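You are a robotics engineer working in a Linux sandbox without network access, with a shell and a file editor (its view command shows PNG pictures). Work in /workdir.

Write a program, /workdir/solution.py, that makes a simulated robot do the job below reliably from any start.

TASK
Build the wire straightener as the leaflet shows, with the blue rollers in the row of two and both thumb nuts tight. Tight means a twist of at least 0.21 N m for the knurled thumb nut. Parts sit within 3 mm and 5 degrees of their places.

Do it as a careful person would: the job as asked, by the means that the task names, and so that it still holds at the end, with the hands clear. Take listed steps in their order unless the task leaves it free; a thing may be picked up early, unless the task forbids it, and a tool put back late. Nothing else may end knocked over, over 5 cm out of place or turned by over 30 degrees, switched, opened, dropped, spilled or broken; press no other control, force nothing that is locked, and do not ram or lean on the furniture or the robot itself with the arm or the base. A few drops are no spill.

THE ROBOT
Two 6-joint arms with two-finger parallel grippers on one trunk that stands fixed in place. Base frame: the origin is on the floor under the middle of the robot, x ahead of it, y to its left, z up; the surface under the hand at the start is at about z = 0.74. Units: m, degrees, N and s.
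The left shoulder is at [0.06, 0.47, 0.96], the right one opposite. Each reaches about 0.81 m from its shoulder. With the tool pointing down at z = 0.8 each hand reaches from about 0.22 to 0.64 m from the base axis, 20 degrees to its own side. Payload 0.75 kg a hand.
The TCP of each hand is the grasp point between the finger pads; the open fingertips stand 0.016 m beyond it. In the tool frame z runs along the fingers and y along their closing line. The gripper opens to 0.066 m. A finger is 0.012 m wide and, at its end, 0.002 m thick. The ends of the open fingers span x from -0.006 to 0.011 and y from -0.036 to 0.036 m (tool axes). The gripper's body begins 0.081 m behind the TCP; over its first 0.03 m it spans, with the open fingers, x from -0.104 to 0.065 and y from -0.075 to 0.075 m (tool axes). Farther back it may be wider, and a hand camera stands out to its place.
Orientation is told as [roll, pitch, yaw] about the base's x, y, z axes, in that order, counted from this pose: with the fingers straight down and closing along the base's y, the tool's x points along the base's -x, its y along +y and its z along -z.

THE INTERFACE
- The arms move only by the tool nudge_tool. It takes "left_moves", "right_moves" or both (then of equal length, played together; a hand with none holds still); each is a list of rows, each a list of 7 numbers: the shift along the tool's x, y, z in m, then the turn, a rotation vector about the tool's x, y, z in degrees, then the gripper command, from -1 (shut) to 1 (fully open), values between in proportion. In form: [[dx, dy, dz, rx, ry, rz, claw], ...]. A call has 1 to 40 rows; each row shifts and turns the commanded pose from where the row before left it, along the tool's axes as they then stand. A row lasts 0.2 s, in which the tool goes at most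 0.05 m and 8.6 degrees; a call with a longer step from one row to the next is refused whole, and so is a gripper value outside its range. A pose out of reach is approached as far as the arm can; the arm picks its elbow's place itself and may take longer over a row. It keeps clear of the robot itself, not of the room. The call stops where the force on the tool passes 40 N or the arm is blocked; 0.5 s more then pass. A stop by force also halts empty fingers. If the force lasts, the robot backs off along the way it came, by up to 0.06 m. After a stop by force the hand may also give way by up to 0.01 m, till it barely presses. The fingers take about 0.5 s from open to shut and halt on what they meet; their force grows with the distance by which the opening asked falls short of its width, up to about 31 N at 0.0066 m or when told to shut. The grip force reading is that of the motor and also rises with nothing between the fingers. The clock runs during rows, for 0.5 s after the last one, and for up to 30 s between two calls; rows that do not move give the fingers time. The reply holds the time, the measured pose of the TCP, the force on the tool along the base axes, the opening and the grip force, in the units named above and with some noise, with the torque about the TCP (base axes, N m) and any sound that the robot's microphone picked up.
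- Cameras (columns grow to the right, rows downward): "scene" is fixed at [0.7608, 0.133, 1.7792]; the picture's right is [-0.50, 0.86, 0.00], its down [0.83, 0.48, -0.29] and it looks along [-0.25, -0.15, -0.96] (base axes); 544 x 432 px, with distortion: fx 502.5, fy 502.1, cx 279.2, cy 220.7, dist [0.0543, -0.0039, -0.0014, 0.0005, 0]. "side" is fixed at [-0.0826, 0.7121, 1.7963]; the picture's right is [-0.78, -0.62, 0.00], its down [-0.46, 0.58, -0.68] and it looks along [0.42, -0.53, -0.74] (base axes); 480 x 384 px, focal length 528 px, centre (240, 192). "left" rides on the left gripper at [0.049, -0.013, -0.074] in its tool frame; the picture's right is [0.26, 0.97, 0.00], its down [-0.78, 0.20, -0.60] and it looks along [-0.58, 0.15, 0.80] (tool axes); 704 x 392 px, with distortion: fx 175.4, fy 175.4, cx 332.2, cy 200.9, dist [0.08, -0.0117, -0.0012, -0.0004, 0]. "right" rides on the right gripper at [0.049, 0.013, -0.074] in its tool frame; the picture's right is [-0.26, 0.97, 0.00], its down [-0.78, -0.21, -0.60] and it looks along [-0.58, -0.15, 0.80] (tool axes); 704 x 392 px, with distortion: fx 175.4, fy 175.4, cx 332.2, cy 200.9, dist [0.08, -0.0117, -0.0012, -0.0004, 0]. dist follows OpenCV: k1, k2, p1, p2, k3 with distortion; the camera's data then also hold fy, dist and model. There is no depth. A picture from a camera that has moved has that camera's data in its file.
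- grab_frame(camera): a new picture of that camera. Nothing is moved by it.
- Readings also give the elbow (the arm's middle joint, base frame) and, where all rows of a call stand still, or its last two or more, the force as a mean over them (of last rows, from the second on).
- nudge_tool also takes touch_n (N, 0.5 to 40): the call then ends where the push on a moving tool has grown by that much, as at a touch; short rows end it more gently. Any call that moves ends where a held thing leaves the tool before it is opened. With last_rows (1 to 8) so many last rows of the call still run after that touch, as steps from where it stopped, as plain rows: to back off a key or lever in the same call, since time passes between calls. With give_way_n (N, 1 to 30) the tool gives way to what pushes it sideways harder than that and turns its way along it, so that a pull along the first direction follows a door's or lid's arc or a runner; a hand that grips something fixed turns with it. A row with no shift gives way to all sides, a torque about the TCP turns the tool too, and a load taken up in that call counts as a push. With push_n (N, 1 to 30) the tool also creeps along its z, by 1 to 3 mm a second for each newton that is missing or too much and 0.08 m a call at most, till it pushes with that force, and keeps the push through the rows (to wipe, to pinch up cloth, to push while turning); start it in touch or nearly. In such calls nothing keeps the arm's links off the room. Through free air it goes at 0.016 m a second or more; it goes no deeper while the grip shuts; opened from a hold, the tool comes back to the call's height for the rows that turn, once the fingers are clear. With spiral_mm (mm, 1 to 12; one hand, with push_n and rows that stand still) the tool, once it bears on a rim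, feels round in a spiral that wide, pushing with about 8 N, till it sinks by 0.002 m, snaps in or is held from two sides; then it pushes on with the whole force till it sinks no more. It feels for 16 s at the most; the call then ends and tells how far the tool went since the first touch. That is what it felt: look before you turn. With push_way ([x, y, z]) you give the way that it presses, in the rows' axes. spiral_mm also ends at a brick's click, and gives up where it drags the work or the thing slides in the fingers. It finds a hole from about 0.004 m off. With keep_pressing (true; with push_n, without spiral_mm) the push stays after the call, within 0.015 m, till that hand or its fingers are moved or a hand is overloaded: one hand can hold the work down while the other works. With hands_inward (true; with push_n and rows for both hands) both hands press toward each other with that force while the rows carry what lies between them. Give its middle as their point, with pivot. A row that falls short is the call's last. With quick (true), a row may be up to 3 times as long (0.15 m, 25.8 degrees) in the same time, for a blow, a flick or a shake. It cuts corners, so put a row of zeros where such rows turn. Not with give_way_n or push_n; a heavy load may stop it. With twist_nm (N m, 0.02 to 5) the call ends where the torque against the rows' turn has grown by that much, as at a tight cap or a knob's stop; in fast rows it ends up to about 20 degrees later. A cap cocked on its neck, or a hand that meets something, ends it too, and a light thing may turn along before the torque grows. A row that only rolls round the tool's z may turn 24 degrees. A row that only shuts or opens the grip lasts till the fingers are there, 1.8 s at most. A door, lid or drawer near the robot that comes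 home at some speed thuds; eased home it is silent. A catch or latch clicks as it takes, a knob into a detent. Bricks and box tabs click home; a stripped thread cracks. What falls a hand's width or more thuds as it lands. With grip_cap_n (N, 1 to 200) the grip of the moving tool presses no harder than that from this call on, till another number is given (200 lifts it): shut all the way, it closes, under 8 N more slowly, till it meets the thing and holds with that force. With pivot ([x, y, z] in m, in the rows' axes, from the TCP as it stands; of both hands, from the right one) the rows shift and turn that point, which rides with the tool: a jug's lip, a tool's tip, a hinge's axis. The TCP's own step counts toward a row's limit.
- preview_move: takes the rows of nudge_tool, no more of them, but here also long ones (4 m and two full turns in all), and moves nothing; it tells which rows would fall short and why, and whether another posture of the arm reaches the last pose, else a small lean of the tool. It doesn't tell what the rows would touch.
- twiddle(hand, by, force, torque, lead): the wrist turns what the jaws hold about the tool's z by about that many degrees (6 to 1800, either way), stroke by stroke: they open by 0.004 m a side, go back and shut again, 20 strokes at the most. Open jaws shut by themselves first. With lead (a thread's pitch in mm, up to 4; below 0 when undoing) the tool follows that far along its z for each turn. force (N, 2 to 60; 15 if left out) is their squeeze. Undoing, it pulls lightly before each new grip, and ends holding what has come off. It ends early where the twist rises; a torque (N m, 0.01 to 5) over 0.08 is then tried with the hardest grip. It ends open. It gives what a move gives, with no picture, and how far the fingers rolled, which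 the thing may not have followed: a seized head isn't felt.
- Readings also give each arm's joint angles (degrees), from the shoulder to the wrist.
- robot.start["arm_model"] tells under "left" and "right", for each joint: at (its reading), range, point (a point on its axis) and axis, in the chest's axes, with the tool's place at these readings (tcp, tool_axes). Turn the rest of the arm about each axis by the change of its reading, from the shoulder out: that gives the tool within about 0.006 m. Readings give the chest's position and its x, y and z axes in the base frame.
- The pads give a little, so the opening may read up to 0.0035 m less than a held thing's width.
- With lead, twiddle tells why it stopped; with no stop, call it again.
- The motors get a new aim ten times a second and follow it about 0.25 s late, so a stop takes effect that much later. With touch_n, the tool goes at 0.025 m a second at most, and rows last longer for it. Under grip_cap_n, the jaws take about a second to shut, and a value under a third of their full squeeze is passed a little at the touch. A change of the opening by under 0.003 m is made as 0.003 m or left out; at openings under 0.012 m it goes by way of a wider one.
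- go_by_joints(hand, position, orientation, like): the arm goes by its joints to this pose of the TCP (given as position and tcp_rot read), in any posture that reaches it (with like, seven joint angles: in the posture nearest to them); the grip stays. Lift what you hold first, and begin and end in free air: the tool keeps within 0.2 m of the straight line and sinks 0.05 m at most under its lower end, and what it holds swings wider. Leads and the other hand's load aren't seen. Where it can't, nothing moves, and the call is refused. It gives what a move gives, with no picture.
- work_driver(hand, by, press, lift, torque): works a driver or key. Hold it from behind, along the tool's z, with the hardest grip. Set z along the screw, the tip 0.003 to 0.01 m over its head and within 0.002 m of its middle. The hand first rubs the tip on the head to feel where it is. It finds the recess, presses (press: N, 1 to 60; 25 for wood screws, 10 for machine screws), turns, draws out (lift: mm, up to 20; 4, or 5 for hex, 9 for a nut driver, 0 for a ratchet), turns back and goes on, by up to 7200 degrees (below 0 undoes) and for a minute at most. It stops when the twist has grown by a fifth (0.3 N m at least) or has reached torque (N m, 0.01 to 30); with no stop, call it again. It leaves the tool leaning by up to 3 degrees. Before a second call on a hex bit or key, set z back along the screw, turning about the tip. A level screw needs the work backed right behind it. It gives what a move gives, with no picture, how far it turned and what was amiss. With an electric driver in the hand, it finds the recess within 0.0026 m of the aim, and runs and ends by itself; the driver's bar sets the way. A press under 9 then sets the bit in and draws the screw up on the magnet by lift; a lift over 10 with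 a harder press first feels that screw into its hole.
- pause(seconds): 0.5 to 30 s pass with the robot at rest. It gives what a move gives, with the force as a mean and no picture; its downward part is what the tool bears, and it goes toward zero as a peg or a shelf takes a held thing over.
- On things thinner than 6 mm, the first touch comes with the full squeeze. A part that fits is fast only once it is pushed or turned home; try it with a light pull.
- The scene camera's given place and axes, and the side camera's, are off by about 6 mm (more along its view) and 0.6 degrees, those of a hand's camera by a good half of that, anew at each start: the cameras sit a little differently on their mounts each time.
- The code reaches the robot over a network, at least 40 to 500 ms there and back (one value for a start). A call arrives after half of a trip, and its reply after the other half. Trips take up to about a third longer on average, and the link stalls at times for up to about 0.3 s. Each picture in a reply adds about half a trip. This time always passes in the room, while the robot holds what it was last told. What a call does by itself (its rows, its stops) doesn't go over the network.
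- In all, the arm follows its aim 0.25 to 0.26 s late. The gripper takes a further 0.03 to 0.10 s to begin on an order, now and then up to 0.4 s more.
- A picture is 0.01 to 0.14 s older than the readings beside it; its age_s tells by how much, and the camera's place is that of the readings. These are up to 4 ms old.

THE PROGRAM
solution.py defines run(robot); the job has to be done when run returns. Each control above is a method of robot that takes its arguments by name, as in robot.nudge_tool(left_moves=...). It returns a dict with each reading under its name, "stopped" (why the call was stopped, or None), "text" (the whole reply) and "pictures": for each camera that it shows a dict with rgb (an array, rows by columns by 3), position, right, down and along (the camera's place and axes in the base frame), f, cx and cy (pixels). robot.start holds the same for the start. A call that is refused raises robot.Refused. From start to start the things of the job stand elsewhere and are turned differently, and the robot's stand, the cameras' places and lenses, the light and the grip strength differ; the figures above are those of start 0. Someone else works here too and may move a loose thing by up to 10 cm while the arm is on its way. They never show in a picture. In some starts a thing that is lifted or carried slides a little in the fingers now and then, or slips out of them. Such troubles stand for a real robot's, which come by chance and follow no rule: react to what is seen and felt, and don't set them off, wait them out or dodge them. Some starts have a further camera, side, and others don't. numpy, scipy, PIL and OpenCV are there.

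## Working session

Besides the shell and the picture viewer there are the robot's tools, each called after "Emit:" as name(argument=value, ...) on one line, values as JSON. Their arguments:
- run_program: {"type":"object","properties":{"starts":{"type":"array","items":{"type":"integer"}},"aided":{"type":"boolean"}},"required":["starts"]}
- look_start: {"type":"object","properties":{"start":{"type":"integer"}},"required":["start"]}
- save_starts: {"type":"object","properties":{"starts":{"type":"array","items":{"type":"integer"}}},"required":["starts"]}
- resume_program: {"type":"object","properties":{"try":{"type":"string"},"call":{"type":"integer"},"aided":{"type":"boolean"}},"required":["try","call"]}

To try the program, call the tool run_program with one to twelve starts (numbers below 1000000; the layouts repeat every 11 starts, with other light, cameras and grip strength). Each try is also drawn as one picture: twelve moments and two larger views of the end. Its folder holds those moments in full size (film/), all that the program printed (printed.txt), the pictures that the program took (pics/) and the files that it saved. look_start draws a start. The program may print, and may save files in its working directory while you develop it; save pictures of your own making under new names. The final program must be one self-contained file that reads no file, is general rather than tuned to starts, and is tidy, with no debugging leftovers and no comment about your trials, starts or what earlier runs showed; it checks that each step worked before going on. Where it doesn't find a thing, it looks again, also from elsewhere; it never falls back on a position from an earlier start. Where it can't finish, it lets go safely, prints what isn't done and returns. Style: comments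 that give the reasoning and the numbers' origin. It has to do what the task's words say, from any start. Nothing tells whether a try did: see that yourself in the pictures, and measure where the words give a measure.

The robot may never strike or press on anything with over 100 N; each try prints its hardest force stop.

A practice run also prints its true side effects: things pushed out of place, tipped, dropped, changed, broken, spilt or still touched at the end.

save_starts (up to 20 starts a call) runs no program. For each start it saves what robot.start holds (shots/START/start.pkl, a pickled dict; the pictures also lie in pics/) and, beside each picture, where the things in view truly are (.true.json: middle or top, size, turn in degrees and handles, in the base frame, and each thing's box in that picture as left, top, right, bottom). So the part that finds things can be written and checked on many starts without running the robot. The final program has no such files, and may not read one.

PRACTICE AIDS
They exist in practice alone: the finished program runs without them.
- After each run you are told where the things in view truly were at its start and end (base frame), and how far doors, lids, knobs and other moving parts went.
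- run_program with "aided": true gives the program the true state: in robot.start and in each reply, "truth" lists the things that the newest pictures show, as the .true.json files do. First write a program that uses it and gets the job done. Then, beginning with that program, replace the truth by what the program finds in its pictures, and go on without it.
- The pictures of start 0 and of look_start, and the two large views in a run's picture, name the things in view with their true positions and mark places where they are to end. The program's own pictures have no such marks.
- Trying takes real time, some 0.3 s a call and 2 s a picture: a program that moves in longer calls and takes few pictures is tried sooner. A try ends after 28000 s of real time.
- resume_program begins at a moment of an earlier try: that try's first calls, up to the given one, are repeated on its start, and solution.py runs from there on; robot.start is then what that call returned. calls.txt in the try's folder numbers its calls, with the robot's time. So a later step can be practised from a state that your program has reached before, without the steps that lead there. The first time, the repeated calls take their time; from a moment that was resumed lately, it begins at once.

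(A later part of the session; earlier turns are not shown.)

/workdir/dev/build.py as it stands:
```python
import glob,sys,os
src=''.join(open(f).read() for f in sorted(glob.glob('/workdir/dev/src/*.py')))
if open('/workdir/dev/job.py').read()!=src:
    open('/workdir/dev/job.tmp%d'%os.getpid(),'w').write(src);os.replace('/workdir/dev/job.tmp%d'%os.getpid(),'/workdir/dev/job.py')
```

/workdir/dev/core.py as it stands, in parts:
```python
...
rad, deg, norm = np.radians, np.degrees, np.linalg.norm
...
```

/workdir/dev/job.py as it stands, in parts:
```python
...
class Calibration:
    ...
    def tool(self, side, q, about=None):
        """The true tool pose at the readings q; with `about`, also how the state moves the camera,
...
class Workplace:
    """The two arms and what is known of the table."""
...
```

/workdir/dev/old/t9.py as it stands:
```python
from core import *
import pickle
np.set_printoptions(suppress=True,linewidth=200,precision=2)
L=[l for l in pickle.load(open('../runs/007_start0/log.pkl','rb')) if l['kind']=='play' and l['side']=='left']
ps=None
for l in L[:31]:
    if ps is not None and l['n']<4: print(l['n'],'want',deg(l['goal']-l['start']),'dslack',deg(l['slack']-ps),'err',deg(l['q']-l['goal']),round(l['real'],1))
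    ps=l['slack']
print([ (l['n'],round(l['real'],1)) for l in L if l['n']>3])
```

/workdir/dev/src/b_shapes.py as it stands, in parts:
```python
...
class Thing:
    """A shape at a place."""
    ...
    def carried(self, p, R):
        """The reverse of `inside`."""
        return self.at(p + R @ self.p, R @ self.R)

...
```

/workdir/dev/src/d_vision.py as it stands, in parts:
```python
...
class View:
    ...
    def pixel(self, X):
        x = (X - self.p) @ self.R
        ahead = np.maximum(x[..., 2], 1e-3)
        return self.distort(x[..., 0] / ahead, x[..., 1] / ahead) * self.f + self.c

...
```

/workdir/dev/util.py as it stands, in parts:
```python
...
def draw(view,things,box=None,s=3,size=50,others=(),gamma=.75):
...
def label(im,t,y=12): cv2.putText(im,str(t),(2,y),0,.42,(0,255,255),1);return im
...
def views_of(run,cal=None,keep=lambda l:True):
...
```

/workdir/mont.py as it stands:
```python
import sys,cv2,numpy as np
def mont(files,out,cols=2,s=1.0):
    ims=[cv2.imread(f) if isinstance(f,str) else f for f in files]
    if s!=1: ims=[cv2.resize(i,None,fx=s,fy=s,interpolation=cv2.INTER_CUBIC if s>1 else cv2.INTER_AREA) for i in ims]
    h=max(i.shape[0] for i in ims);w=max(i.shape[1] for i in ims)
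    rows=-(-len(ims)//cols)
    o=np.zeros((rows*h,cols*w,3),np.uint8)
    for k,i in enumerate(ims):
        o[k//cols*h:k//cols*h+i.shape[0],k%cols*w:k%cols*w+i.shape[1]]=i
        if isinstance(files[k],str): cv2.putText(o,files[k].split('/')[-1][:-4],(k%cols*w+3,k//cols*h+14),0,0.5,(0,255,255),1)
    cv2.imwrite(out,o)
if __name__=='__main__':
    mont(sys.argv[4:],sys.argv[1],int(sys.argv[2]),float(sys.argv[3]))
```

```bash
cd /workdir/runs; grep -v ' sight \| part \|towing' 030_start85/notes.txt | sed -n 1,100p | cut -c1-190; cat ../dev/t9.py
```

```text
3 t6 overview 0.77 0.83 0.87 0.88 0.85
17 t32 plate [ 598.5 -337.   771.1] 1.69 1.93
== cp 76 t108 fitted 0 cpu 80
76 t108 tow 5.76 right [511.8  16.3 758. ] [ 285. -155.  758.] [ 372.1 -119.8  758. ] -158 [0.4 0.7 0.1] []
102 t181 base 0.83 [ 376. -114.  758.] 24
== cp 123 t222 fitted 0 cpu 83
123 t222 plan axle [644.5 282.3 762. ] 0.43 True 0.52 left 36 True
125 t227 again axle [644.9 283.9 762.4] [0.4 1.7 0.3] 0.44 0.51 0.65
127 t230 gripped 10.50 [ 0.6  0.2 -0.5]
129 t236 hold 0.43 [ 0.4 -0.2  0.4] [-0.2 -2.5  0.1]
129 t236 hover [-3.3  1.8 -1.2] 2.27
132 t241 peck 12.00 [-0.3  0.4 15.3] [ 0.9 -0.9  0.4]
133 t242 down [ 1.1 -1.   0.1]
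137 t247 seated axle [ 0.4 -0.1 -0.9] 1.01 0.52 0.44
== cp 137 t247 fitted 1 cpu 83
137 t247 plan axle [509.4 108.2 762. ] 0.36 True 0.51 left 36 True
139 t250 again axle [509.7 108.2 761.4] [ 0.4 -0.  -0.6] 0.37 0.58 0.51
141 t254 gripped 10.50 [ 0.8 -0.5 -0.2]
143 t259 hold 0.52 [-0.2 -0.4 -0.3] [-0.2 -1.1  0.2]
143 t259 hover [-1.8 -1.7 -0.7] 1.15
148 t267 peck 12.00 [ 0.9  0.6 14.5] [ 0.6 -1.3  4.4]
149 t268 down [ 0.9 -1.5 -1.1]
153 t273 seated axle [ 0.2 -0.4 -0.8] 1.21 0.57 0.37
== cp 153 t273 fitted 2 cpu 84
153 t273 plan axle [644.  135.6 762. ] 0.38 True 0.51 left 36 True
155 t277 again axle [645.4 136.7 761.6] [ 1.4  1.1 -0.4] 0.52 0.56 0.31
160 t285 gripped 10.50 [0.5 0.4 0.8]
162 t290 hold 0.51 [-0.1 -0.5 -1.6] [-0.  -1.1  0. ]
162 t290 hover [-1.1 -0.1  3.8] 1.16
167 t299 peck 12.00 [-1.  -0.9 15.6] [ 0.5 -1.7  9.7]
172 t306 peck 12.00 [-0.9  0.4 15. ] [ 0.8 -2.5  4.1]
173 t308 down [ 0.2 -1.5  0.7]
177 t312 seated axle [ 0.1 -0.2 -1.1] 0.59 0.47 0.32
== cp 177 t312 fitted 3 cpu 85
177 t312 plan axle [595.7 389.8 762. ] 0.14 True 0.38 left 24 True
179 t318 again axle [596.2 390.7 762. ] [ 0.5  1.  -0.1] 0.08 0.58 0.28
184 t325 gripped 10.50 [-0.9  0.7 -0.5]
186 t332 hold 0.49 [ 2.4 -0.2  1.2] [-0.7 -0.5  0.3]
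186 t332 hover [-3.   1.6 -2.3] 0.69
191 t339 peck 12.00 [ 0.   1.2 13.2] [ 0.6 -0.   0.4]
192 t340 down [ 1.  -0.5  0.8]
196 t345 seated axle [ 0.4 -0.3 -0.4] 1.16 0.52 0.37
== cp 196 t345 fitted 4 cpu 86
196 t345 plan axle [554.9 421.2 745.2] 93 False 3.51 left 63 True
== cp 202 t355 fitted 4 cpu 87
202 t355 plan axle [553.  423.5 748. ] 99 True 2.59 left -47 True
204 t362 again axle [553.4 422.2 748.5] [ 0.4 -1.3  0.4] 100 0.58 0.59
206 t366 gripped 10.50 [1.4 0.2 0.4]
208 t374 hold 0.59 [-2.8 -0.1  3.6] [-0.2  0.5 -0.2]
208 t374 hover [-2.5 -1.1  1. ] 0.56
211 t379 peck 12.00 [ 0.3  0.4 14.7] [-0.5 -0.4  2.6]
212 t381 down [ 0.1 -1.9  3.5]
213 t383 down [-0.4 -5.2  3.7]
214 t385 down [ -0.8 -10.1   3.2]
218 t389 seated axle [ 0.2  0.5 11.9] 0.52 0.27 0.37
224 t399 seated axle [ 0.1 -0.6  1.1] 0.65 0.35 0.42
== cp 224 t399 fitted 5 cpu 88
224 t399 plan bush [592.9 133.8 770.2] 0.42 True 0.97 left 36 True
226 t404 again bush [593.8 135.8 769.5] [ 0.9  2.1 -0.8] 0.46 0.77 0.82
231 t411 gripped 14.40 [ 1.2 -0.2  0.2]
233 t415 hold 0.68 [ 0.7 -0.1 -0.2] [-0.  -0.2  0. ]
233 t415 hover [-1.4 -1.5  3.8] 0.49
237 t422 peck 29 [-0.2 -0.3 32.6] [ 0.5 -0.9 21.3]
241 t428 peck 20 [ 0.   0.2 21.9] [ 2.3 -3.2 22. ]
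244 t433 peck 20 [ 0.1 -0.3 22.3] [ 2.2 -2.5 20.3]
246 t436 peck 20 [-0.1 -0.1 23.1] [ 2.3 -2.2 21.8]
251 t444 peck 20 [-1.1 -0.5 24.3] [ 2.5 -4.3 20.9]
256 t452 peck 20 [-0.6  0.8 22.4] [ 3.5 -2.5 20. ]
261 t459 peck 20 [-0.4  0.1 21.4] [ 1.5 -3.3 21.4]
266 t466 peck 20 [-0.1  1.1 22.9] [ 2.5 -1.4 14.9]
267 t468 down [ 1.1 -0.9  4. ]
268 t470 down [ 1.3 -1.1  1.8]
269 t472 down [ 2.5 -2.2  1.4]
273 t477 seated bush [ 0.2 -0.2 -0.6] 0.36 0.70 0.78
== cp 273 t477 fitted 6 cpu 89
273 t477 plan bush [590.  332.7 767.6] 0.18 True 1.11 left -36 True
275 t483 again bush [590.8 335.3 768.3] [0.8 2.7 0.7] 0.10 0.78 0.30
277 t487 gripped 14.80 [ 0.2 -0.5 -1.3]
280 t498 hold 0.61 [-3.3  1.2  6.2] [-1.7  8.5 -0.9]
280 t498 MISS the bush has slid in the fingers [ 377.3 -129.1  772. ]
== cp 280 t498 fitted 6 cpu 90
282 t506 hold 0.68 [-0.4  0.3  0.9] [ 0.  -0.2  0. ]
283 t508 aside bush [341.1 221.  749.6] 0.22 -0.56 True
== cp 286 t513 fitted 6 cpu 90
301 t530 again blue [ 422.2 -238.7  758.5] [0.4 0.3 0.7] 43 0.85 0.79
== cp 301 t530 fitted 6 cpu 90
301 t530 plan bush [341.1 221.  749.6] 0.00 True 0.97 left -36 True
304 t539 again bush [342.6 217.3 750.3] [ 1.5 -3.7  0.7] 0.15 0.83 0.48
306 t542 gripped 14.40 [ 0.6 -0.8 -0.9]
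308 t549 hold 0.49 [ 0.7 -0.  -0.9] [-0.  -0.3 -0. ]
308 t549 hover [0.2 0.4 3.3] 0.16
311 t554 peck 29 [ 0.5  0.2 31.6] [ 0.2  0.5 20. ]
313 t558 peck 20 [ 0.2 -0.6 22.9] [ 1.3 -2.5 20.9]
316 t562 peck 20 [-0.2 -0.1 23.4] [ 1.5 -2.8 20.4]
320 t568 peck 20 [-0.2 -0.5 22.6] [ 1.9 -2.8 21.9]
323 t573 peck 20 [-0.1  0.1 23.6] [ 1.4 -3.4 21.7]
328 t581 peck 20 [-0.3  0.6 23.4] [ 0.1 -0.4  7.8]
329 t583 down [-0.1  0.   0.7]
333 t587 seated bush [ 0.1 -0.2  0. ] 1.04 0.64 -0.02
== cp 333 t587 fitted 7 cpu 91
import re,glob,numpy as np,collections
H=collections.defaultdict(list)
for f in sorted(glob.glob('/workdir/runs/0[23][04567]_*/notes.txt')):
    if f.split('/')[3][:3] in('020',): continue
    kind=None;L=[l for l in open(f) if ' sight ' not in l and ' part ' not in l]
    for i,l in enumerate(L):
        w=l.split()
        if len(w)>3 and w[2]=='plan': kind=w[3]
        if len(w)>3 and w[2]=='peck':
            v=[float(x) for x in re.findall(r'-?\d+\.?\d*',l.split('peck')[1])]
            H[kind,round(v[0],1)].append((v[6],np.hypot(v[4]-v[1],v[5]-v[2]),f.split('/')[3],w[0]))
for k in sorted(H):
    h=np.array([x[0] for x in H[k]])-k[1]
    print(k,len(h),' '.join('%d:%d'%(b,c) for b,c in sorted(collections.Counter(np.floor(h).astype(int)).items())))
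print()
for f in sorted(glob.glob('/workdir/runs/0[23][04567]_*/notes.txt')):
    L=[l for l in open(f) if ' sight ' not in l and ' part ' not in l]
    for i,l in enumerate(L):
        w=l.split()
        if len(w)>3 and w[2]=='plan': kind=w[3]
        if len(w)>3 and w[2]=='down':
            v=[float(x) for x in re.findall(r'-?\d+\.?\d*',l.split('down')[1])]
            if np.hypot(v[0],v[1])>3.5 or v[2]>5: print(f.split('/')[3],kind,l.strip(),'|',next(m for m in L[i:] if 'seated' in m).strip()[-45:])
```

```bash
cd /workdir/dev; cat > u1.py <<'E'
from util import *
Workplace.note=lambda s,*a:print('   ',*map(devjob.fmt,a))
ims=[]
for run,ns in (('030_start85',(204,208,218,220,222,224)),('030_start89',(196,200,202,216,218,220))):
    V=views_of(run,keep=lambda l:l['n'] in ns)
    row=[]
    for v in V:
        h=v.logged['held']
        if h: t=Thing(*h).carried(*v.tool);im=draw(v,[t],size=60,s=3)
        else:
            u=v.pixel(v.tool[0]+v.tool[1]@[0,0,.04]).astype(int);im=draw(v,[],box=(u[0]-90,u[1]-90,u[0]+90,u[1]+90),s=2)
        row.append(label(im,v.n))
    ims.append(np.hstack(row))
cv2.imwrite('/workdir/v/u1.png',np.vstack(ims))
E
python3 u1.py
```

```text
(no output)
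```

View /workdir/v/u1.png

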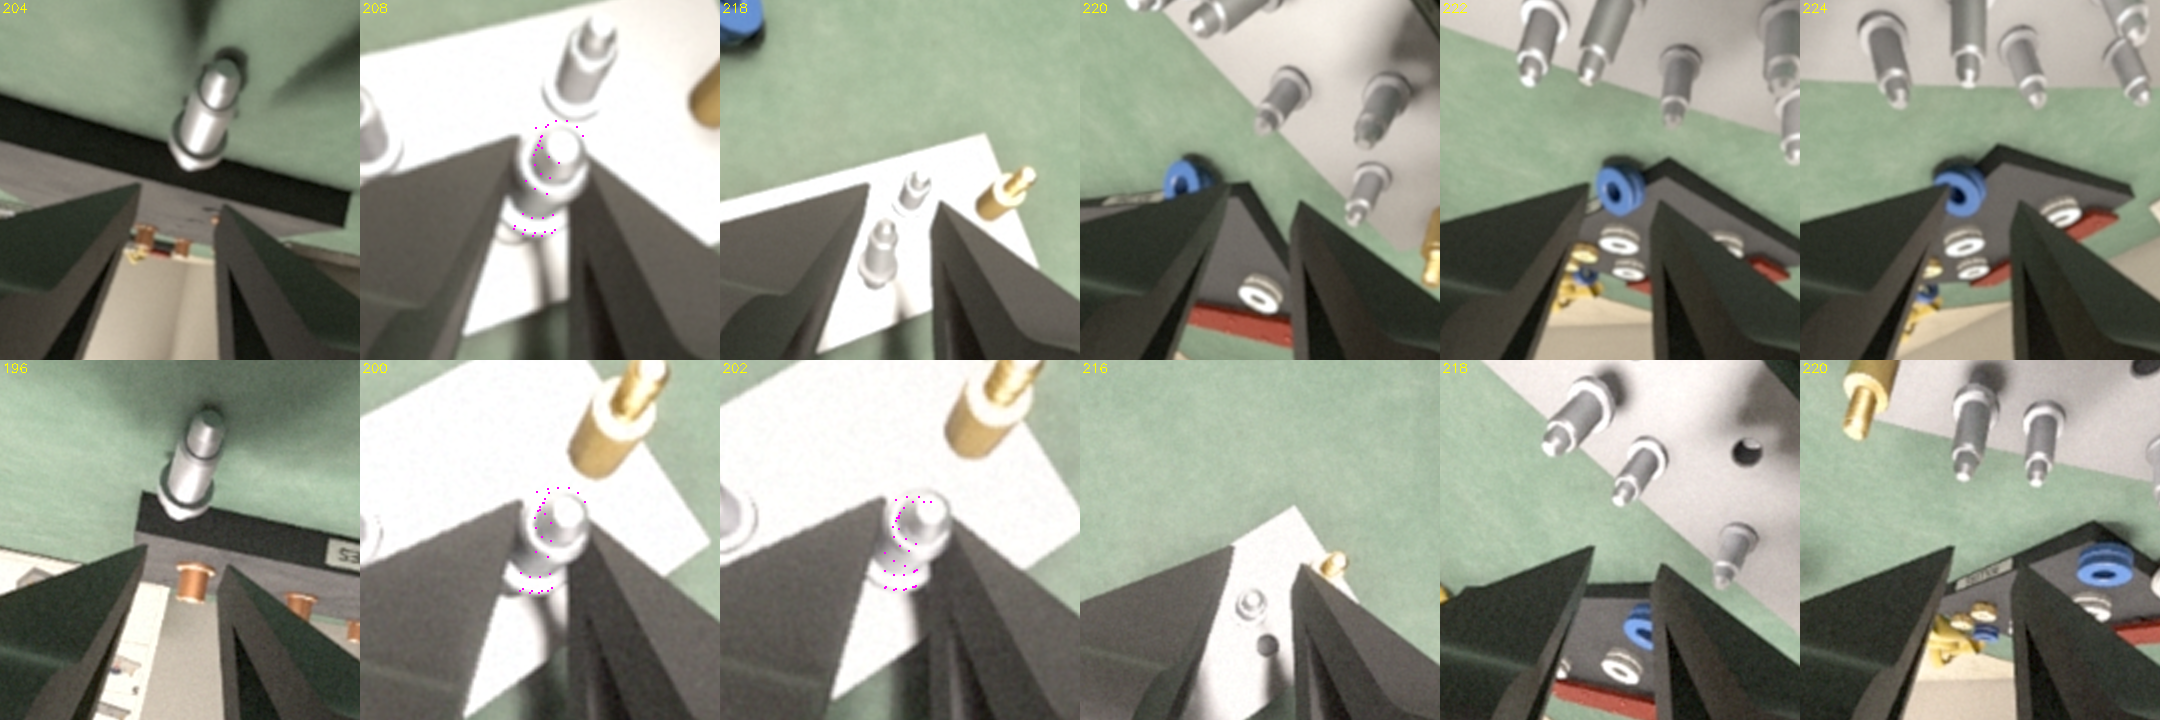

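```bash
cd /workdir/dev; python3 t9.py | cut -c1-200; cat > u2.py <<'E'
import re,glob,numpy as np,collections
# per insert: kind, slant, total hold correction, last peck, downs, seated
for f in sorted(glob.glob('/workdir/runs/0[23][04567]_*/notes.txt')):
    if f.split('/')[3][:3] in('020',): continue
    L=[l for l in open(f) if ' sight ' not in l and ' part ' not in l]
    cur=None
    for l in L:
        w=l.split()
        if len(w)<4: continue
        num=lambda key:[float(x) for x in re.findall(r'-?\d+\.?\d*',l.split(key)[1])]
        if w[2]=='plan': cur=dict(kind=w[3],slant=w[-2],hold=np.zeros(3),pecks=[],downs=[],n=w[0])
        elif cur and w[2]=='hold': cur['hold']+=num('hold')[1:4]
        elif cur and w[2]=='peck': cur['pecks'].append(num('peck')[6])
        elif cur and w[2]=='down': cur['downs'].append(num('down'))
        elif cur and w[2]=='seated' and cur['downs']:
            if cur['kind']=='axle' and (np.linalg.norm(cur['hold'])>2.5 or len(cur['downs'])>1 or cur['slant']=='-47'):
                print(f.split('/')[3],cur['n'],cur['slant'],cur['hold'].round(1),cur['pecks'][-4:],cur['downs'],l.split('axle')[1].strip())
            cur=None
E
python3 u2.py | cut -c1-230
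```

```text
('axle', 12.0) 335 -19:1 -14:1 -13:6 -12:25 -11:36 -10:55 -9:38 -8:36 -7:23 -6:6 -5:8 -4:7 -3:25 -2:23 -1:33 0:7 2:4 8:1
('blue', 17.0) 131 -14:1 -13:25 -12:33 -11:14 -10:3 -9:2 -8:1 -6:1 -4:1 -3:15 -2:12 -1:9 0:14
('blue', 26.0) 96 -14:3 -13:8 -12:16 -11:26 -10:16 -9:13 -8:1 -6:1 -4:3 -3:9
('bush', 20.0) 343 -15:1 -14:3 -13:12 -12:25 -11:58 -10:48 -9:27 -8:22 -7:6 -6:10 -5:9 -4:7 -3:4 -2:11 -1:27 0:38 1:24 2:11
('bush', 29.0) 218 -16:1 -15:2 -14:4 -13:11 -12:23 -11:54 -10:66 -9:31 -8:15 -7:8 -6:2 1:1
('nut', 11.0) 70 -9:3 -8:1 -7:2 -6:5 -5:5 -4:9 -3:21 -2:17 -1:7
('plate', 9.0) 45 -9:2 -8:11 -7:17 -6:2 -5:5 -4:3 0:2 1:1 2:2
('plate', 17.5) 32 -14:2 -13:6 -12:10 -11:7 -10:3 -9:2 -8:1 -7:1
('white', 17.0) 330 -15:1 -14:5 -13:32 -12:42 -11:21 -10:11 -9:3 -8:2 -5:4 -4:8 -3:26 -2:92 -1:36 0:17 1:15 2:13 3:2
('white', 26.0) 139 -15:1 -14:2 -13:16 -12:12 -11:45 -10:34 -9:15 -8:6 -7:1 -3:5 -2:1 1:1

024_start34 axle 334 t590 down [-8.1  9.1 -6.2] | 4 seated axle [-1.1 -0.8  1.8] 0.41 0.13 0.09
024_start34 white 1226 t1960 down [2.4 2.  7.9] |  seated white [ 0.  -0.9  4.7] 1.95 0.68 0.20
024_start34 white 1227 t1962 down [3.8 3.1 4.5] |  seated white [ 0.  -0.9  4.7] 1.95 0.68 0.20
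024_start34 white 1228 t1964 down [4.8 4.  0.8] |  seated white [ 0.  -0.9  4.7] 1.95 0.68 0.20
024_start35 bush 498 t945 down [ 2.5 -2.7  1.9] | 0 seated bush [-0.4  0.3 -0. ] 0.96 0.73 0.07
024_start36 bush 363 t622 down [-2.  -7.3 10.3] | 9 seated bush [-0.5  0.2 -0.5] 0.57 0.43 0.05
024_start36 bush 364 t624 down [ -6.  -12.4   1.3] | 9 seated bush [-0.5  0.2 -0.5] 0.57 0.43 0.05
024_start36 bush 415 t710 down [-1.2 -7.8 10.9] | t718 seated bush [0.3 0.1 0.4] 0.80 0.58 0.43
024_start36 bush 416 t712 down [ -4.4 -12.6   5.7] | t718 seated bush [0.3 0.1 0.4] 0.80 0.58 0.43
024_start36 bush 417 t714 down [ -7.6 -16.8  -3.1] | t718 seated bush [0.3 0.1 0.4] 0.80 0.58 0.43
024_start39 bush 293 t501 down [ 1.7 -3.1 -0.1] | 5 seated bush [ 0.5 -0.1 -0.7] 0.65 0.76 0.78
024_start39 bush 318 t539 down [-1.  -4.2  8.6] |  seated bush [ 0.1  0.3 -0.1] 0.68 0.53 -0.16
024_start39 bush 319 t541 down [-0.6 -7.5  8.4] |  seated bush [ 0.1  0.3 -0.1] 0.68 0.53 -0.16
024_start39 bush 320 t543 down [ -0.6 -10.9   7.9] |  seated bush [ 0.1  0.3 -0.1] 0.68 0.53 -0.16
024_start43 bush 256 t457 down [ 2.7 -2.7  2.4] | 1 seated bush [-0.2 -0.   2. ] 0.79 0.73 0.24
024_start43 white 459 t804 down [0.4 4.6 1.7] |  seated white [ 0.5 -0.   0.1] 1.39 0.73 0.20
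024_start43 white 460 t806 down [0.5 5.3 1.7] |  seated white [ 0.5 -0.   0.1] 1.39 0.73 0.20
024_start43 white 461 t808 down [0.5 5.5 1.7] |  seated white [ 0.5 -0.   0.1] 1.39 0.73 0.20
026_start56 axle 170 t298 down [ 1.4 -4.1  0.8] | t303 seated axle [0.7 0.1 5.7] 0.55 0.42 0.50
026_start57 bush 384 t689 down [ 0.7 -0.4 12.1] | t699 seated bush [0.1 0.2 1.2] 0.21 0.68 0.68
026_start57 bush 385 t691 down [ 1.4 -1.6 11.6] | t699 seated bush [0.1 0.2 1.2] 0.21 0.68 0.68
026_start57 bush 386 t694 down [ 1.7 -2.  11.1] | t699 seated bush [0.1 0.2 1.2] 0.21 0.68 0.68
026_start60 axle 419 t797 down [ 3.2 -3.1  0.2] | 1 seated axle [ 0.6 -0.3 -0.4] 0.98 0.53 0.43
026_start60 bush 651 t1211 down [ 2.4 -3.1  1.9] | 7 seated bush [-0.2  0.3 -0.4] 0.82 0.61 0.07
026_start60 bush 652 t1213 down [ 3.6 -4.6  1.6] | 7 seated bush [-0.2  0.3 -0.4] 0.82 0.61 0.07
026_start62 axle 220 t376 down [ 1.2 -3.9 -0.4] | t380 seated axle [0.3 0.  1.4] 0.92 0.57 0.37
026_start63 bush 299 t559 down [ 2.9 -2.6  2.4] | 4 seated bush [-0.1  0.4  1.4] 1.15 0.77 0.28
026_start64 bush 400 t788 down [ 1.8 -3.1  2. ] | 4 seated bush [-0.4  0.2  1.3] 0.63 0.76 0.77
026_start67 bush 338 t621 down [ 0.5 -4.5  2. ] | 5 seated bush [-0.6 -0.4  0.1] 0.17 0.68 0.29
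027_start69 bush 501 t872 down [ 0.6 -3.5  3.6] |  seated bush [ 0.3 -0.   0.4] 1.33 0.55 -0.13
027_start69 bush 502 t874 down [ 0.9 -5.   2.2] |  seated bush [ 0.3 -0.   0.4] 1.33 0.55 -0.13
027_start70 axle 310 t565 down [-3.3 -2.2 -0.9] | 0 seated axle [-0.  -0.1 -0.1] 0.37 0.60 0.37
027_start72 axle 216 t396 down [ 1.1 -3.4  1.3] | t401 seated axle [0.1 0.1 0.2] 0.69 0.45 0.01
027_start72 axle 260 t467 down [ 2.  -5.9  5.3] | 6 seated axle [-0.1 -0.5 11.9] 1.02 0.41 0.17
027_start72 axle 261 t470 down [ 3.2 -8.9  4. ] | 6 seated axle [-0.1 -0.5 11.9] 1.02 0.41 0.17
027_start72 axle 262 t472 down [  4.7 -12.6   3.8] | 6 seated axle [-0.1 -0.5 11.9] 1.02 0.41 0.17
027_start77 bush 338 t578 down [ 2.  -2.9  1. ] | 2 seated bush [-0.6  0.6  1.1] 0.35 0.76 0.84
027_start79 axle 209 t372 down [ 2.5 -3.5  1.2] | 7 seated axle [ 0.2 -0.2 -0.3] 0.83 0.51 0.36
030_start85 axle 213 t383 down [-0.4 -5.2  3.7] | 9 seated axle [ 0.2  0.5 11.9] 0.52 0.27 0.37
030_start85 axle 214 t385 down [ -0.8 -10.1   3.2] | 9 seated axle [ 0.2  0.5 11.9] 0.52 0.27 0.37
030_start85 bush 428 t770 down [4.3 4.1 5.8] | t777 seated bush [ 0.  0. 24.] 0.04 0.03 0.02
030_start85 bush 429 t772 down [ 5.5  5.7 -3.3] | t777 seated bush [ 0.  0. 24.] 0.04 0.03 0.02
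030_start86 bush 355 t646 down [ 0.6 -0.3  5.2] | 3 seated bush [-0.4  0.   1.3] 0.56 0.77 0.78
030_start87 axle 214 t400 down [ 3.8 -4.6  4.3] | 9 seated axle [-0.  -0.1 -0.3] 0.37 0.53 0.34
030_start87 axle 215 t402 down [ 5.8 -7.6  2.6] | 9 seated axle [-0.  -0.1 -0.3] 0.37 0.53 0.34
030_start87 axle 216 t404 down [  7.6 -10.2   0.4] | 9 seated axle [-0.  -0.1 -0.3] 0.37 0.53 0.34
030_start87 white 641 t1150 down [ 3.5 -0.2  0.6] | 155 seated white [0.5 0.7 0.1] 1.39 0.78 0.40
030_start88 bush 370 t662 down [ 1.7 -3.5  6.5] | 1 seated bush [-0.2  0.   1.6] 1.09 0.68 0.72
030_start88 bush 371 t664 down [ 1.5 -3.2  1.5] | 1 seated bush [-0.2  0.   1.6] 1.09 0.68 0.72
030_start88 bush 372 t667 down [ 1.9 -4.1  0.8] | 1 seated bush [-0.2  0.   1.6] 1.09 0.68 0.72
030_start89 axle 210 t375 down [ 3.5 -5.1  7.4] | 4 seated axle [-0.3 -0.2 -0.1] 0.34 0.23 0.53
030_start89 axle 211 t377 down [  5.6 -12.    7.2] | 4 seated axle [-0.3 -0.2 -0.1] 0.34 0.23 0.53
030_start89 axle 212 t380 down [  8.  -19.8   7.1] | 4 seated axle [-0.3 -0.2 -0.1] 0.34 0.23 0.53
030_start90 bush 402 t750 down [ 2.4 -5.9 11.6] | 0 seated bush [-0.   0.2  1.3] 1.01 0.68 0.78
030_start90 bush 403 t752 down [ 3.7 -9.2  9.6] | 0 seated bush [-0.   0.2  1.3] 1.01 0.68 0.78
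030_start90 bush 404 t755 down [  4.9 -12.9   7.5] | 0 seated bush [-0.   0.2  1.3] 1.01 0.68 0.78
030_start91 bush 452 t779 down [-0.7 -3.9  1.4] | 784 seated bush [0.  0.6 4.2] 0.56 0.68 -0.10
024_start33 212 -47 [-0.4  0.1 -0.2] [1.5] [[-0.4, -0.9, -0.9]] [0.5 0.6 7.6] 0.77 0.34 -0.20
024_start34 395 -47 [-0.8 -0.1  0.4] [1.2] [[-0.3, -1.4, -0.6]] [ 0.3 -0.1  3.6] 0.98 0.51 -0.36
024_start34 459 -47 [-2.2 -0.1  0. ] [10.6, 2.8] [[0.1, -1.4, 0.5]] [ 0.  -0.5 -0.3] 1.52 0.50 -0.29
024_start36 292 -47 [ 0.2  0.6 -0.4] [1.2] [[-1.3, -1.0, -1.9]] [-0.4 -0.1  0.1] 0.31 0.36 -0.13
024_start38 122 36 [4.3 0.2 1.9] [8.9, 1.6] [[0.2, 0.6, 0.4]] [ 0.4 -0.2 -0.6] 1.05 0.52 -0.09
024_start38 220 -47 [-0.2  0.5 -0.3] [2.7] [[1.4, -0.4, -1.1]] [-0.4  0.4  5.4] 0.75 0.46 -0.18
024_start40 230 -47 [-0.9  0.   0.1] [0.3] [[0.2, -0.6, -1.7]] [-0.1 -0.1  0.1] 0.65 0.29 -0.29
024_start42 258 -47 [-0.8  0.1 -0.4] [2.8] [[0.4, -1.8, -1.9]] [ 0.1 -0.5 -0.1] 0.93 0.22 -0.08
024_start43 224 -47 [-1.3 -0.2  0.1] [-0.1] [[0.7, -0.2, -0.1]] [ 0.3 -0.1 -0.2] 1.03 0.48 -0.20
026_start55 312 63 [0.7 0.3 0.7] [9.2, 2.4] [[-0.5, 0.2, 1.6], [-0.2, 0.1, 0.4]] [-0.  -0.1  0.1] 0.56 0.54 0.46
026_start56 156 -36 [-0.2 -1.  -0.1] [10.8, 4.6] [[1.2, -1.8, 2.5], [1.5, -2.9, 1.6], [1.4, -4.1, 0.8]] [0.7 0.1 5.7] 0.55 0.42 0.50
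026_start56 196 -47 [-0.7 -0.4  0.1] [0.5] [[0.5, -0.2, -0.8]] [0.5 0.6 5. ] 1.60 0.57 0.62
026_start57 333 -47 [-1.2  0.5  0.1] [2.3] [[0.7, 1.1, -0.2]] [0.1 0.4 1.8] 1.20 0.49 0.76
026_start58 233 -47 [-1.6  0.6 -0.6] [9.0, 2.5] [[-1.5, -0.4, -0.1]] [-0.   0.6  5. ] 0.89 0.50 0.56
026_start60 452 -47 [ 0.2  0.1 -0.2] [9.4, 9.4, 4.6] [[-0.2, -0.8, 1.7], [0.1, -1.0, -0.5]] [-0.1 -0.3  0.2] 0.17 0.31 0.72
026_start60 499 -47 [-0.8 -0.2  0. ] [4.8] [[0.5, -0.5, 0.5]] [0.3 0.6 3.5] 0.81 0.38 0.74
026_start63 237 -47 [-1.1  0.   0. ] [3.0] [[-0.6, -0.6, 0.8]] [-0.1  0.  -0.1] 0.47 0.34 0.75
026_start65 267 -47 [-1.   0.   0.2] [1.6] [[1.5, -1.1, -0.1]] [ 0.3 -0.1  3.5] 1.75 0.58 0.73
026_start67 184 -47 [-0.3  0.2  0.2] [3.0] [[-0.2, -1.0, -1.8]] [0.1 0.2 3.3] 1.55 0.50 0.58
026_start67 216 -47 [-0.5  0.2 -0.1] [2.2] [[0.5, -0.2, -1.7]] [ 0.  -0.1  1.9] 1.01 0.43 0.64
027_start69 186 24 [ 0.2  0.4 -0.8] [3.8] [[1.3, -0.4, 3.2], [1.5, -0.6, 0.4]] [ 0.3 -0.1  0.2] 1.25 0.59 0.41
027_start69 257 -47 [ 0.2 -0.1 -0.2] [1.9] [[-0.1, -0.2, -0.8]] [-0.1 -0.1  1.8] 0.84 0.40 0.73
027_start71 203 -47 [-0.3  0.1  0.2] [4.9] [[-0.3, -1.2, -1.3]] [0.2 0.2 3.3] 0.95 0.45 0.73
027_start71 235 -47 [-0.1  0.1  0. ] [10.7, 5.7] [[-0.1, -1.0, -0.1]] [0.4 0.5 5.2] 0.91 0.51 0.71
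027_start72 198 24 [-0.2 -0.2  0.3] [10.1, 4.5] [[0.9, -2.6, 1.8], [1.1, -3.4, 1.3]] [0.1 0.1 0.2] 0.69 0.45 0.01
027_start72 237 12.00 [ 4.  -0.2 15. ] [14.2, 11.8, 7.4, 5.9] [[2.0, -5.9, 5.3], [3.2, -8.9, 4.0], [4.7, -12.6, 3.8]] [-0.1 -0.5 11.9] 1.02 0.41 0.17
027_start72 368 12.00 [2.3 0.  6.4] [1.2] [[0.2, -1.1, 0.8]] [ 0.4  0.  -0.4] 1.34 0.57 0.25
027_start76 210 -47 [-0.6  0.3  1.8] [1.8] [[-0.1, -1.4, -0.9]] [0.5 0.5 5.4] 1.24 0.44 0.76
027_start77 208 -47 [-0.3 -0.2  0.1] [1.3] [[-0.1, -1.2, -1.1]] [0.4 0.5 3.1] 1.37 0.54 0.67
027_start79 192 24 [4.3 0.6 7.5] [4.1] [[1.1, -1.3, 1.8], [1.8, -2.2, 1.6], [2.5, -3.5, 1.2]] [ 0.2 -0.2 -0.3] 0.83 0.51 0.36
030_start80 279 -47 [0.2 0.2 0. ] [10.3, 5.0] [[1.2, -1.2, 0.4]] [-0.4 -0.1  3.3] 1.00 0.53 0.69
030_start82 223 -47 [-0.6  0.1 -0.1] [9.3, 8.6, 9.8, 5.2] [[0.1, -3.2, 2.4], [-0.0, -3.3, 0.4]] [ 0.1 -0.   1.9] 0.47 0.39 0.77
030_start82 282 -47 [-0.7  0.1 -0.2] [3.0] [[0.5, 0.0, -1.8]] [-0.4  0.4  5.1] 1.68 0.58 0.72
030_start82 329 -47 [-0.7  0.1 -0.2] [3.5] [[-0.5, -1.0, -0.8]] [ 0.1 -0.1  2. ] 0.71 0.43 0.71
030_start84 178 -47 [-2.5  0.2  2.4] [1.6] [[-1.1, -1.0, -3.0]] [0.4 0.4 3.4] 1.02 0.32 0.71
030_start85 177 24 [ 2.4 -0.2  1.2] [0.4] [[1.0, -0.5, 0.8]] [ 0.4 -0.3 -0.4] 1.16 0.52 0.37
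030_start85 202 -47 [-2.8 -0.1  3.6] [2.6] [[0.1, -1.9, 3.5], [-0.4, -5.2, 3.7], [-0.8, -10.1, 3.2]] [ 0.2  0.5 11.9] 0.52 0.27 0.37
030_start87 191 36 [ 0.  -0.1 -1.1] [10.7, 9.6, 5.3] [[3.8, -4.6, 4.3], [5.8, -7.6, 2.6], [7.6, -10.2, 0.4]] [-0.  -0.1 -0.3] 0.37 0.53 0.34
030_start87 274 -47 [ 0.  -0.1  0.2] [4.8] [[0.3, -1.8, -1.4]] [0.6 0.4 5.4] 1.04 0.53 0.73
030_start88 257 -47 [-0.7  0.  -0.2] [-1.0] [[-0.5, -0.0, -1.0]] [0.5 0.6 5.3] 1.00 0.53 0.70
030_start89 194 -47 [-2.6  0.5  2.5] [7.1, 7.0] [[3.5, -5.1, 7.4], [5.6, -12.0, 7.2], [8.0, -19.8, 7.1]] [-0.3 -0.2 -0.1] 0.34 0.23 0.53
030_start91 209 -47 [-0.4  0.2  0. ] [9.0, 9.1, 9.0, 4.2] [[-1.6, -1.5, -1.2]] [-0.1 -0.   1.7] 0.25 0.35 0.69
```

```bash
cd /workdir/dev; cat > u3.py <<'E'
import re,glob,numpy as np,collections
for f in sorted(glob.glob('/workdir/runs/0[23][04567]_*/notes.txt')):
    if f.split('/')[3][:3] in('020',): continue
    L=[l for l in open(f) if ' sight ' not in l and ' part ' not in l and not l.startswith('==')]
    for i,l in enumerate(L):
        if ' seated axle' in l and ' down ' not in L[i-1]:
            print(f.split('/')[3],l.strip(),'<<',L[i-1].strip()[-50:] if 'seated' in L[i-1] else 'check')
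E
python3 u3.py | awk '{print}' | cut -c1-150; grep -n 'nudged' ../runs/030_start87/notes.txt ../runs/024_start36/notes.txt ../runs/030_start90/notes.txt ../runs/024_start39/notes.txt
```

```text
024_start33 235 t492 seated axle [ 0.  -0.4 -0. ] 0.73 0.56 -0.33 << 229 t481 seated axle [0.5 0.6 7.6] 0.77 0.34 -0.20
024_start34 344 t601 seated axle [ 0.1 -0.4  0.1] 0.43 0.06 0.04 << 8 t594 seated axle [-1.1 -0.8  1.8] 0.41 0.13 0.09
024_start34 413 t729 seated axle [-0.5 -0.3 -0.5] 0.55 0.18 -0.13 <<  t720 seated axle [ 0.3 -0.1  3.6] 0.98 0.51 -0.36
024_start34 419 t735 seated axle [0.3 0.3 4.7] 0.28 0.12 0.04 <<  t729 seated axle [-0.5 -0.3 -0.5] 0.55 0.18 -0.13
024_start34 422 t737 seated axle [-0.4 -0.4 -0.6] 0.20 0.31 -0.29 << 419 t735 seated axle [0.3 0.3 4.7] 0.28 0.12 0.04
024_start34 428 t744 seated axle [-0.1  0.5  8.9] 0.43 0.08 -0.05 <<  t737 seated axle [-0.4 -0.4 -0.6] 0.20 0.31 -0.29
024_start34 494 t850 seated axle [-0.3 -0.3 -0.4] 0.64 0.30 -0.28 << check
024_start34 500 t856 seated axle [0.2 0.4 5.9] 0.34 0.08 -0.07 <<  t850 seated axle [-0.3 -0.3 -0.4] 0.64 0.30 -0.28
024_start34 559 t947 seated axle [-0.1 -0.4 -0.4] 0.48 0.31 -0.29 << check
024_start34 565 t953 seated axle [-0.3  0.1  6.3] 0.32 0.08 -0.08 <<  t947 seated axle [-0.1 -0.4 -0.4] 0.48 0.31 -0.29
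024_start34 674 t1118 seated axle [-0.3 -0.1 -0.2] 0.11 0.31 -0.34 << check
024_start34 680 t1124 seated axle [-0.1  0.1  0.3] 0.33 0.09 -0.09 << t1118 seated axle [-0.3 -0.1 -0.2] 0.11 0.31 -0.34
024_start34 789 t1287 seated axle [-0.2 -0.3 -0. ] 0.24 0.32 -0.28 << check
024_start34 795 t1293 seated axle [-0.1  0.2  9. ] 0.84 0.09 -0.06 << t1287 seated axle [-0.2 -0.3 -0. ] 0.24 0.32 -0.28
024_start34 904 t1458 seated axle [-0.4 -0.5 -0.7] 0.44 0.28 -0.26 << check
024_start34 910 t1464 seated axle [-0.3 -0.2 10.6] 0.56 0.08 -0.06 << t1458 seated axle [-0.4 -0.5 -0.7] 0.44 0.28 -0.26
024_start34 1019 t1624 seated axle [-0.1 -0.7 -0.8] 0.53 0.38 -0.29 << check
024_start35 245 t479 seated axle [ 0.5 -0.6 -0.8] 0.68 0.52 -0.13 <<  t471 seated axle [-0.3 -0.1 -0.4] 1.01 0.36 -0.11
024_start36 315 t544 seated axle [-0.  -1.  -1.3] 0.82 0.55 -0.21 <<  t535 seated axle [-0.4 -0.1  0.1] 0.31 0.36 -0.13
024_start37 257 t504 seated axle [-0.5  0.1 -0.1] 0.36 0.15 -0.13 <<  t493 seated axle [ 0.1 -0.3 -0. ] 0.90 0.54 -0.11
024_start37 263 t511 seated axle [ 0.7 -0.1  0.6] 0.23 0.11 -0.08 <<  t504 seated axle [-0.5  0.1 -0.1] 0.36 0.15 -0.13
024_start37 298 t573 seated axle [ 0.  -0.1 10. ] 0.08 0.14 -0.11 << check
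024_start37 304 t581 seated axle [ 0.1 -0.4 -0.4] 0.70 0.12 -0.08 <<  t573 seated axle [ 0.  -0.1 10. ] 0.08 0.14 -0.11
024_start37 363 t675 seated axle [ 0.  0. 10.] 0.05 0.18 -0.05 << check
024_start37 369 t682 seated axle [ 0.1 -0.2 -0.1] 0.69 0.11 -0.09 << 363 t675 seated axle [ 0.  0. 10.] 0.05 0.18 -0.05
024_start37 436 t798 seated axle [ 0.1 -0.2 10. ] 0.10 0.18 -0.06 << check
024_start37 442 t805 seated axle [ 0.7 -0.2  0. ] 0.50 0.11 -0.09 <<  t798 seated axle [ 0.1 -0.2 10. ] 0.10 0.18 -0.06
024_start37 501 t899 seated axle [ 0.1 -0.3 10. ] 0.65 0.16 -0.11 << check
024_start37 507 t906 seated axle [-0.2 -0.2 -0.7] 0.06 0.12 -0.08 <<  t899 seated axle [ 0.1 -0.3 10. ] 0.65 0.16 -0.11
024_start37 566 t1000 seated axle [-0.1 -0.  12. ] 0.15 0.13 -0.07 << check
024_start37 572 t1007 seated axle [-0.3 -0.2 -0.3] 0.46 0.10 -0.09 << t1000 seated axle [-0.1 -0.  12. ] 0.15 0.13 -0.07
024_start37 681 t1183 seated axle [-0.8  0.1 -0.1] 0.42 0.17 -0.11 << check
024_start37 687 t1190 seated axle [-0.2 -0.1 -0.3] 0.46 0.11 -0.08 << t1183 seated axle [-0.8  0.1 -0.1] 0.42 0.17 -0.11
024_start37 772 t1335 seated axle [ 0.4 -0.4 12. ] 0.58 0.16 0.05 << check
024_start37 778 t1342 seated axle [-0.1 -0.  -0.4] 0.54 0.11 -0.08 <<  t1335 seated axle [ 0.4 -0.4 12. ] 0.58 0.16 0.05
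024_start37 887 t1517 seated axle [-0.6  0.  -0.3] 0.14 0.18 -0.09 << check
024_start37 893 t1524 seated axle [-0.2 -0.3 -0.2] 0.86 0.10 -0.09 << t1517 seated axle [-0.6  0.  -0.3] 0.14 0.18 -0.09
024_start38 242 t512 seated axle [ 0.3 -0.3  0.3] 1.08 0.56 -0.20 <<  t499 seated axle [-0.4  0.4  5.4] 0.75 0.46 -0.18
024_start40 203 t431 seated axle [ 0.5 -0.4 -0.2] 0.96 0.51 -0.29 <<  t422 seated axle [ 0.1 -0.4  4.2] 0.38 0.39 -0.38
024_start40 254 t536 seated axle [ 0.4 -0.2  0. ] 0.85 0.57 -0.34 <<  t524 seated axle [-0.1 -0.1  0.1] 0.65 0.29 -0.29
024_start42 277 t608 seated axle [ 0.2 -0.2 -0. ] 0.74 0.59 -0.18 <<  t596 seated axle [ 0.1 -0.5 -0.1] 0.93 0.22 -0.08
026_start55 273 t522 seated axle [-0.  -0.3  0.3] 0.94 0.58 0.53 << 7 t515 seated axle [-0.4  0.4  4.5] 0.98 0.45 0.07
026_start56 180 t312 seated axle [ 0.3  0.  -0.1] 0.86 0.59 0.58 << 174 t303 seated axle [0.7 0.1 5.7] 0.55 0.42 0.50
026_start56 219 t384 seated axle [ 0.3 -0.2 -0.4] 1.01 0.60 0.59 << 213 t375 seated axle [0.5 0.6 5. ] 1.60 0.57 0.62
026_start56 227 t398 seated axle [-0.2  0.1 -0.8] 0.47 0.11 0.34 << 9 t384 seated axle [ 0.3 -0.2 -0.4] 1.01 0.60 0.59
026_start57 248 t452 seated axle [ 0.5 -0.3 -0. ] 1.39 0.52 0.54 << 2 t445 seated axle [-0.   0.1  0.3] 1.16 0.37 0.02
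026_start58 259 t460 seated axle [ 0.1 -0.9 -1.2] 1.25 0.55 0.57 << 3 t451 seated axle [-0.   0.6  5. ] 0.89 0.50 0.56
026_start60 485 t923 seated axle [ 0.2 -0.1 -0.5] 0.78 0.57 0.60 << 9 t913 seated axle [-0.1 -0.3  0.2] 0.17 0.31 0.72
026_start60 522 t991 seated axle [ 0.2 -0.  -0.4] 0.89 0.60 0.60 << 516 t981 seated axle [0.3 0.6 3.5] 0.81 0.38 0.74
026_start63 261 t481 seated axle [ 0.4 -0.1 -0.5] 1.02 0.56 0.56 << 5 t471 seated axle [-0.1  0.  -0.1] 0.47 0.34 0.75
026_start65 247 t471 seated axle [ 0.4 -0.1  0.2] 0.72 0.57 0.57 << 1 t463 seated axle [ 0.1 -0.3  4. ] 0.33 0.39 0.43
026_start67 178 t319 seated axle [ 0.1 -0.3 -0. ] 0.37 0.55 0.58 << 2 t309 seated axle [-0.   0.1  5.7] 0.63 0.45 0.58
027_start70 230 t401 seated axle [ 0.1 -0.7 -0.5] 0.69 0.54 0.48 <<  t395 seated axle [-0.2  0.5  1.5] 1.53 0.37 -0.07
027_start71 261 t466 seated axle [ 0.4 -0.4 -0.7] 0.89 0.59 0.58 << 255 t456 seated axle [0.4 0.5 5.2] 0.91 0.51 0.71
027_start72 272 t483 seated axle [0.3 0.1 5.1] 1.60 0.34 0.27 << 6 t476 seated axle [-0.1 -0.5 11.9] 1.02 0.41 0.17
027_start72 626 t1070 seated axle [ 0.2 -0.1  1.1] 1.52 0.60 0.63 << t1062 seated bush [ 0.5  0.4 -0.3] 1.81 0.35 -0.20
027_start74 280 t535 seated axle [ 0.1 -0.5 -1.2] 1.60 0.56 0.56 << 4 t524 seated axle [-0.1 -0.1  4.1] 1.02 0.30 0.54
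027_start76 238 t468 seated axle [ 0.3 -0.4 -0.4] 0.91 0.60 0.56 << 232 t457 seated axle [0.5 0.5 5.4] 1.24 0.44 0.76
027_start78 179 t307 seated axle [-0.  -0.3  1.3] 0.22 0.51 0.57 << 3 t298 seated axle [ 0.4 -0.5  3.8] 1.19 0.33 0.50
030_start80 180 t366 seated axle [ 0.3 -0.2  0.3] 0.34 0.08 0.33 << check
030_start82 306 t544 seated axle [ 0.2 -0.1 -0.4] 0.76 0.57 0.56 << 0 t533 seated axle [-0.4  0.4  5.1] 1.68 0.58 0.72
030_start84 197 t344 seated axle [ 0.1 -0.1 -0.1] 0.88 0.59 0.60 << 191 t334 seated axle [0.4 0.4 3.4] 1.02 0.32 0.71
030_start85 224 t399 seated axle [ 0.1 -0.6  1.1] 0.65 0.35 0.42 << 8 t389 seated axle [ 0.2  0.5 11.9] 0.52 0.27 0.37
030_start85 453 t800 seated axle [0.1 0.1 3.3] 1.04 0.31 -0.04 << 446 t792 seated bush [0.5 0.8 4.8] 1.09 0.38 0.43
030_start87 298 t548 seated axle [ 0.1 -0.6 -0.1] 1.24 0.57 0.53 << 292 t538 seated axle [0.6 0.4 5.4] 1.04 0.53 0.73
030_start87 306 t564 seated axle [ 0.1 -0.1 -1.6] 0.75 0.12 0.30 << 8 t548 seated axle [ 0.1 -0.6 -0.1] 1.24 0.57 0.53
030_start88 284 t514 seated axle [ 0.1 -0.2  0.1] 0.69 0.60 0.50 << 278 t505 seated axle [0.5 0.6 5.3] 1.00 0.53 0.70
030_start88 292 t529 seated axle [ 0.5 -0.4 -0. ] 0.17 0.11 0.28 << 4 t514 seated axle [ 0.1 -0.2  0.1] 0.69 0.60 0.50
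030_start89 188 t336 seated axle [ 0.2 -0.1 -0.2] 0.98 0.54 0.59 << 182 t327 seated axle [0.5 0.2 3.8] 0.54 0.37 0.63
030_start89 222 t393 seated axle [-0.4  0.1 10.2] 1.04 0.19 0.34 << 6 t384 seated axle [-0.3 -0.2 -0.1] 0.34 0.23 0.53
030_start89 230 t408 seated axle [ 0.1  0.  -0.5] 0.46 0.10 0.21 << check
030_start91 261 t468 seated axle [ 0.3 -1.  -2. ] 0.56 0.57 0.57 << 5 t458 seated axle [-0.1 -0.   1.7] 0.25 0.35 0.69
```

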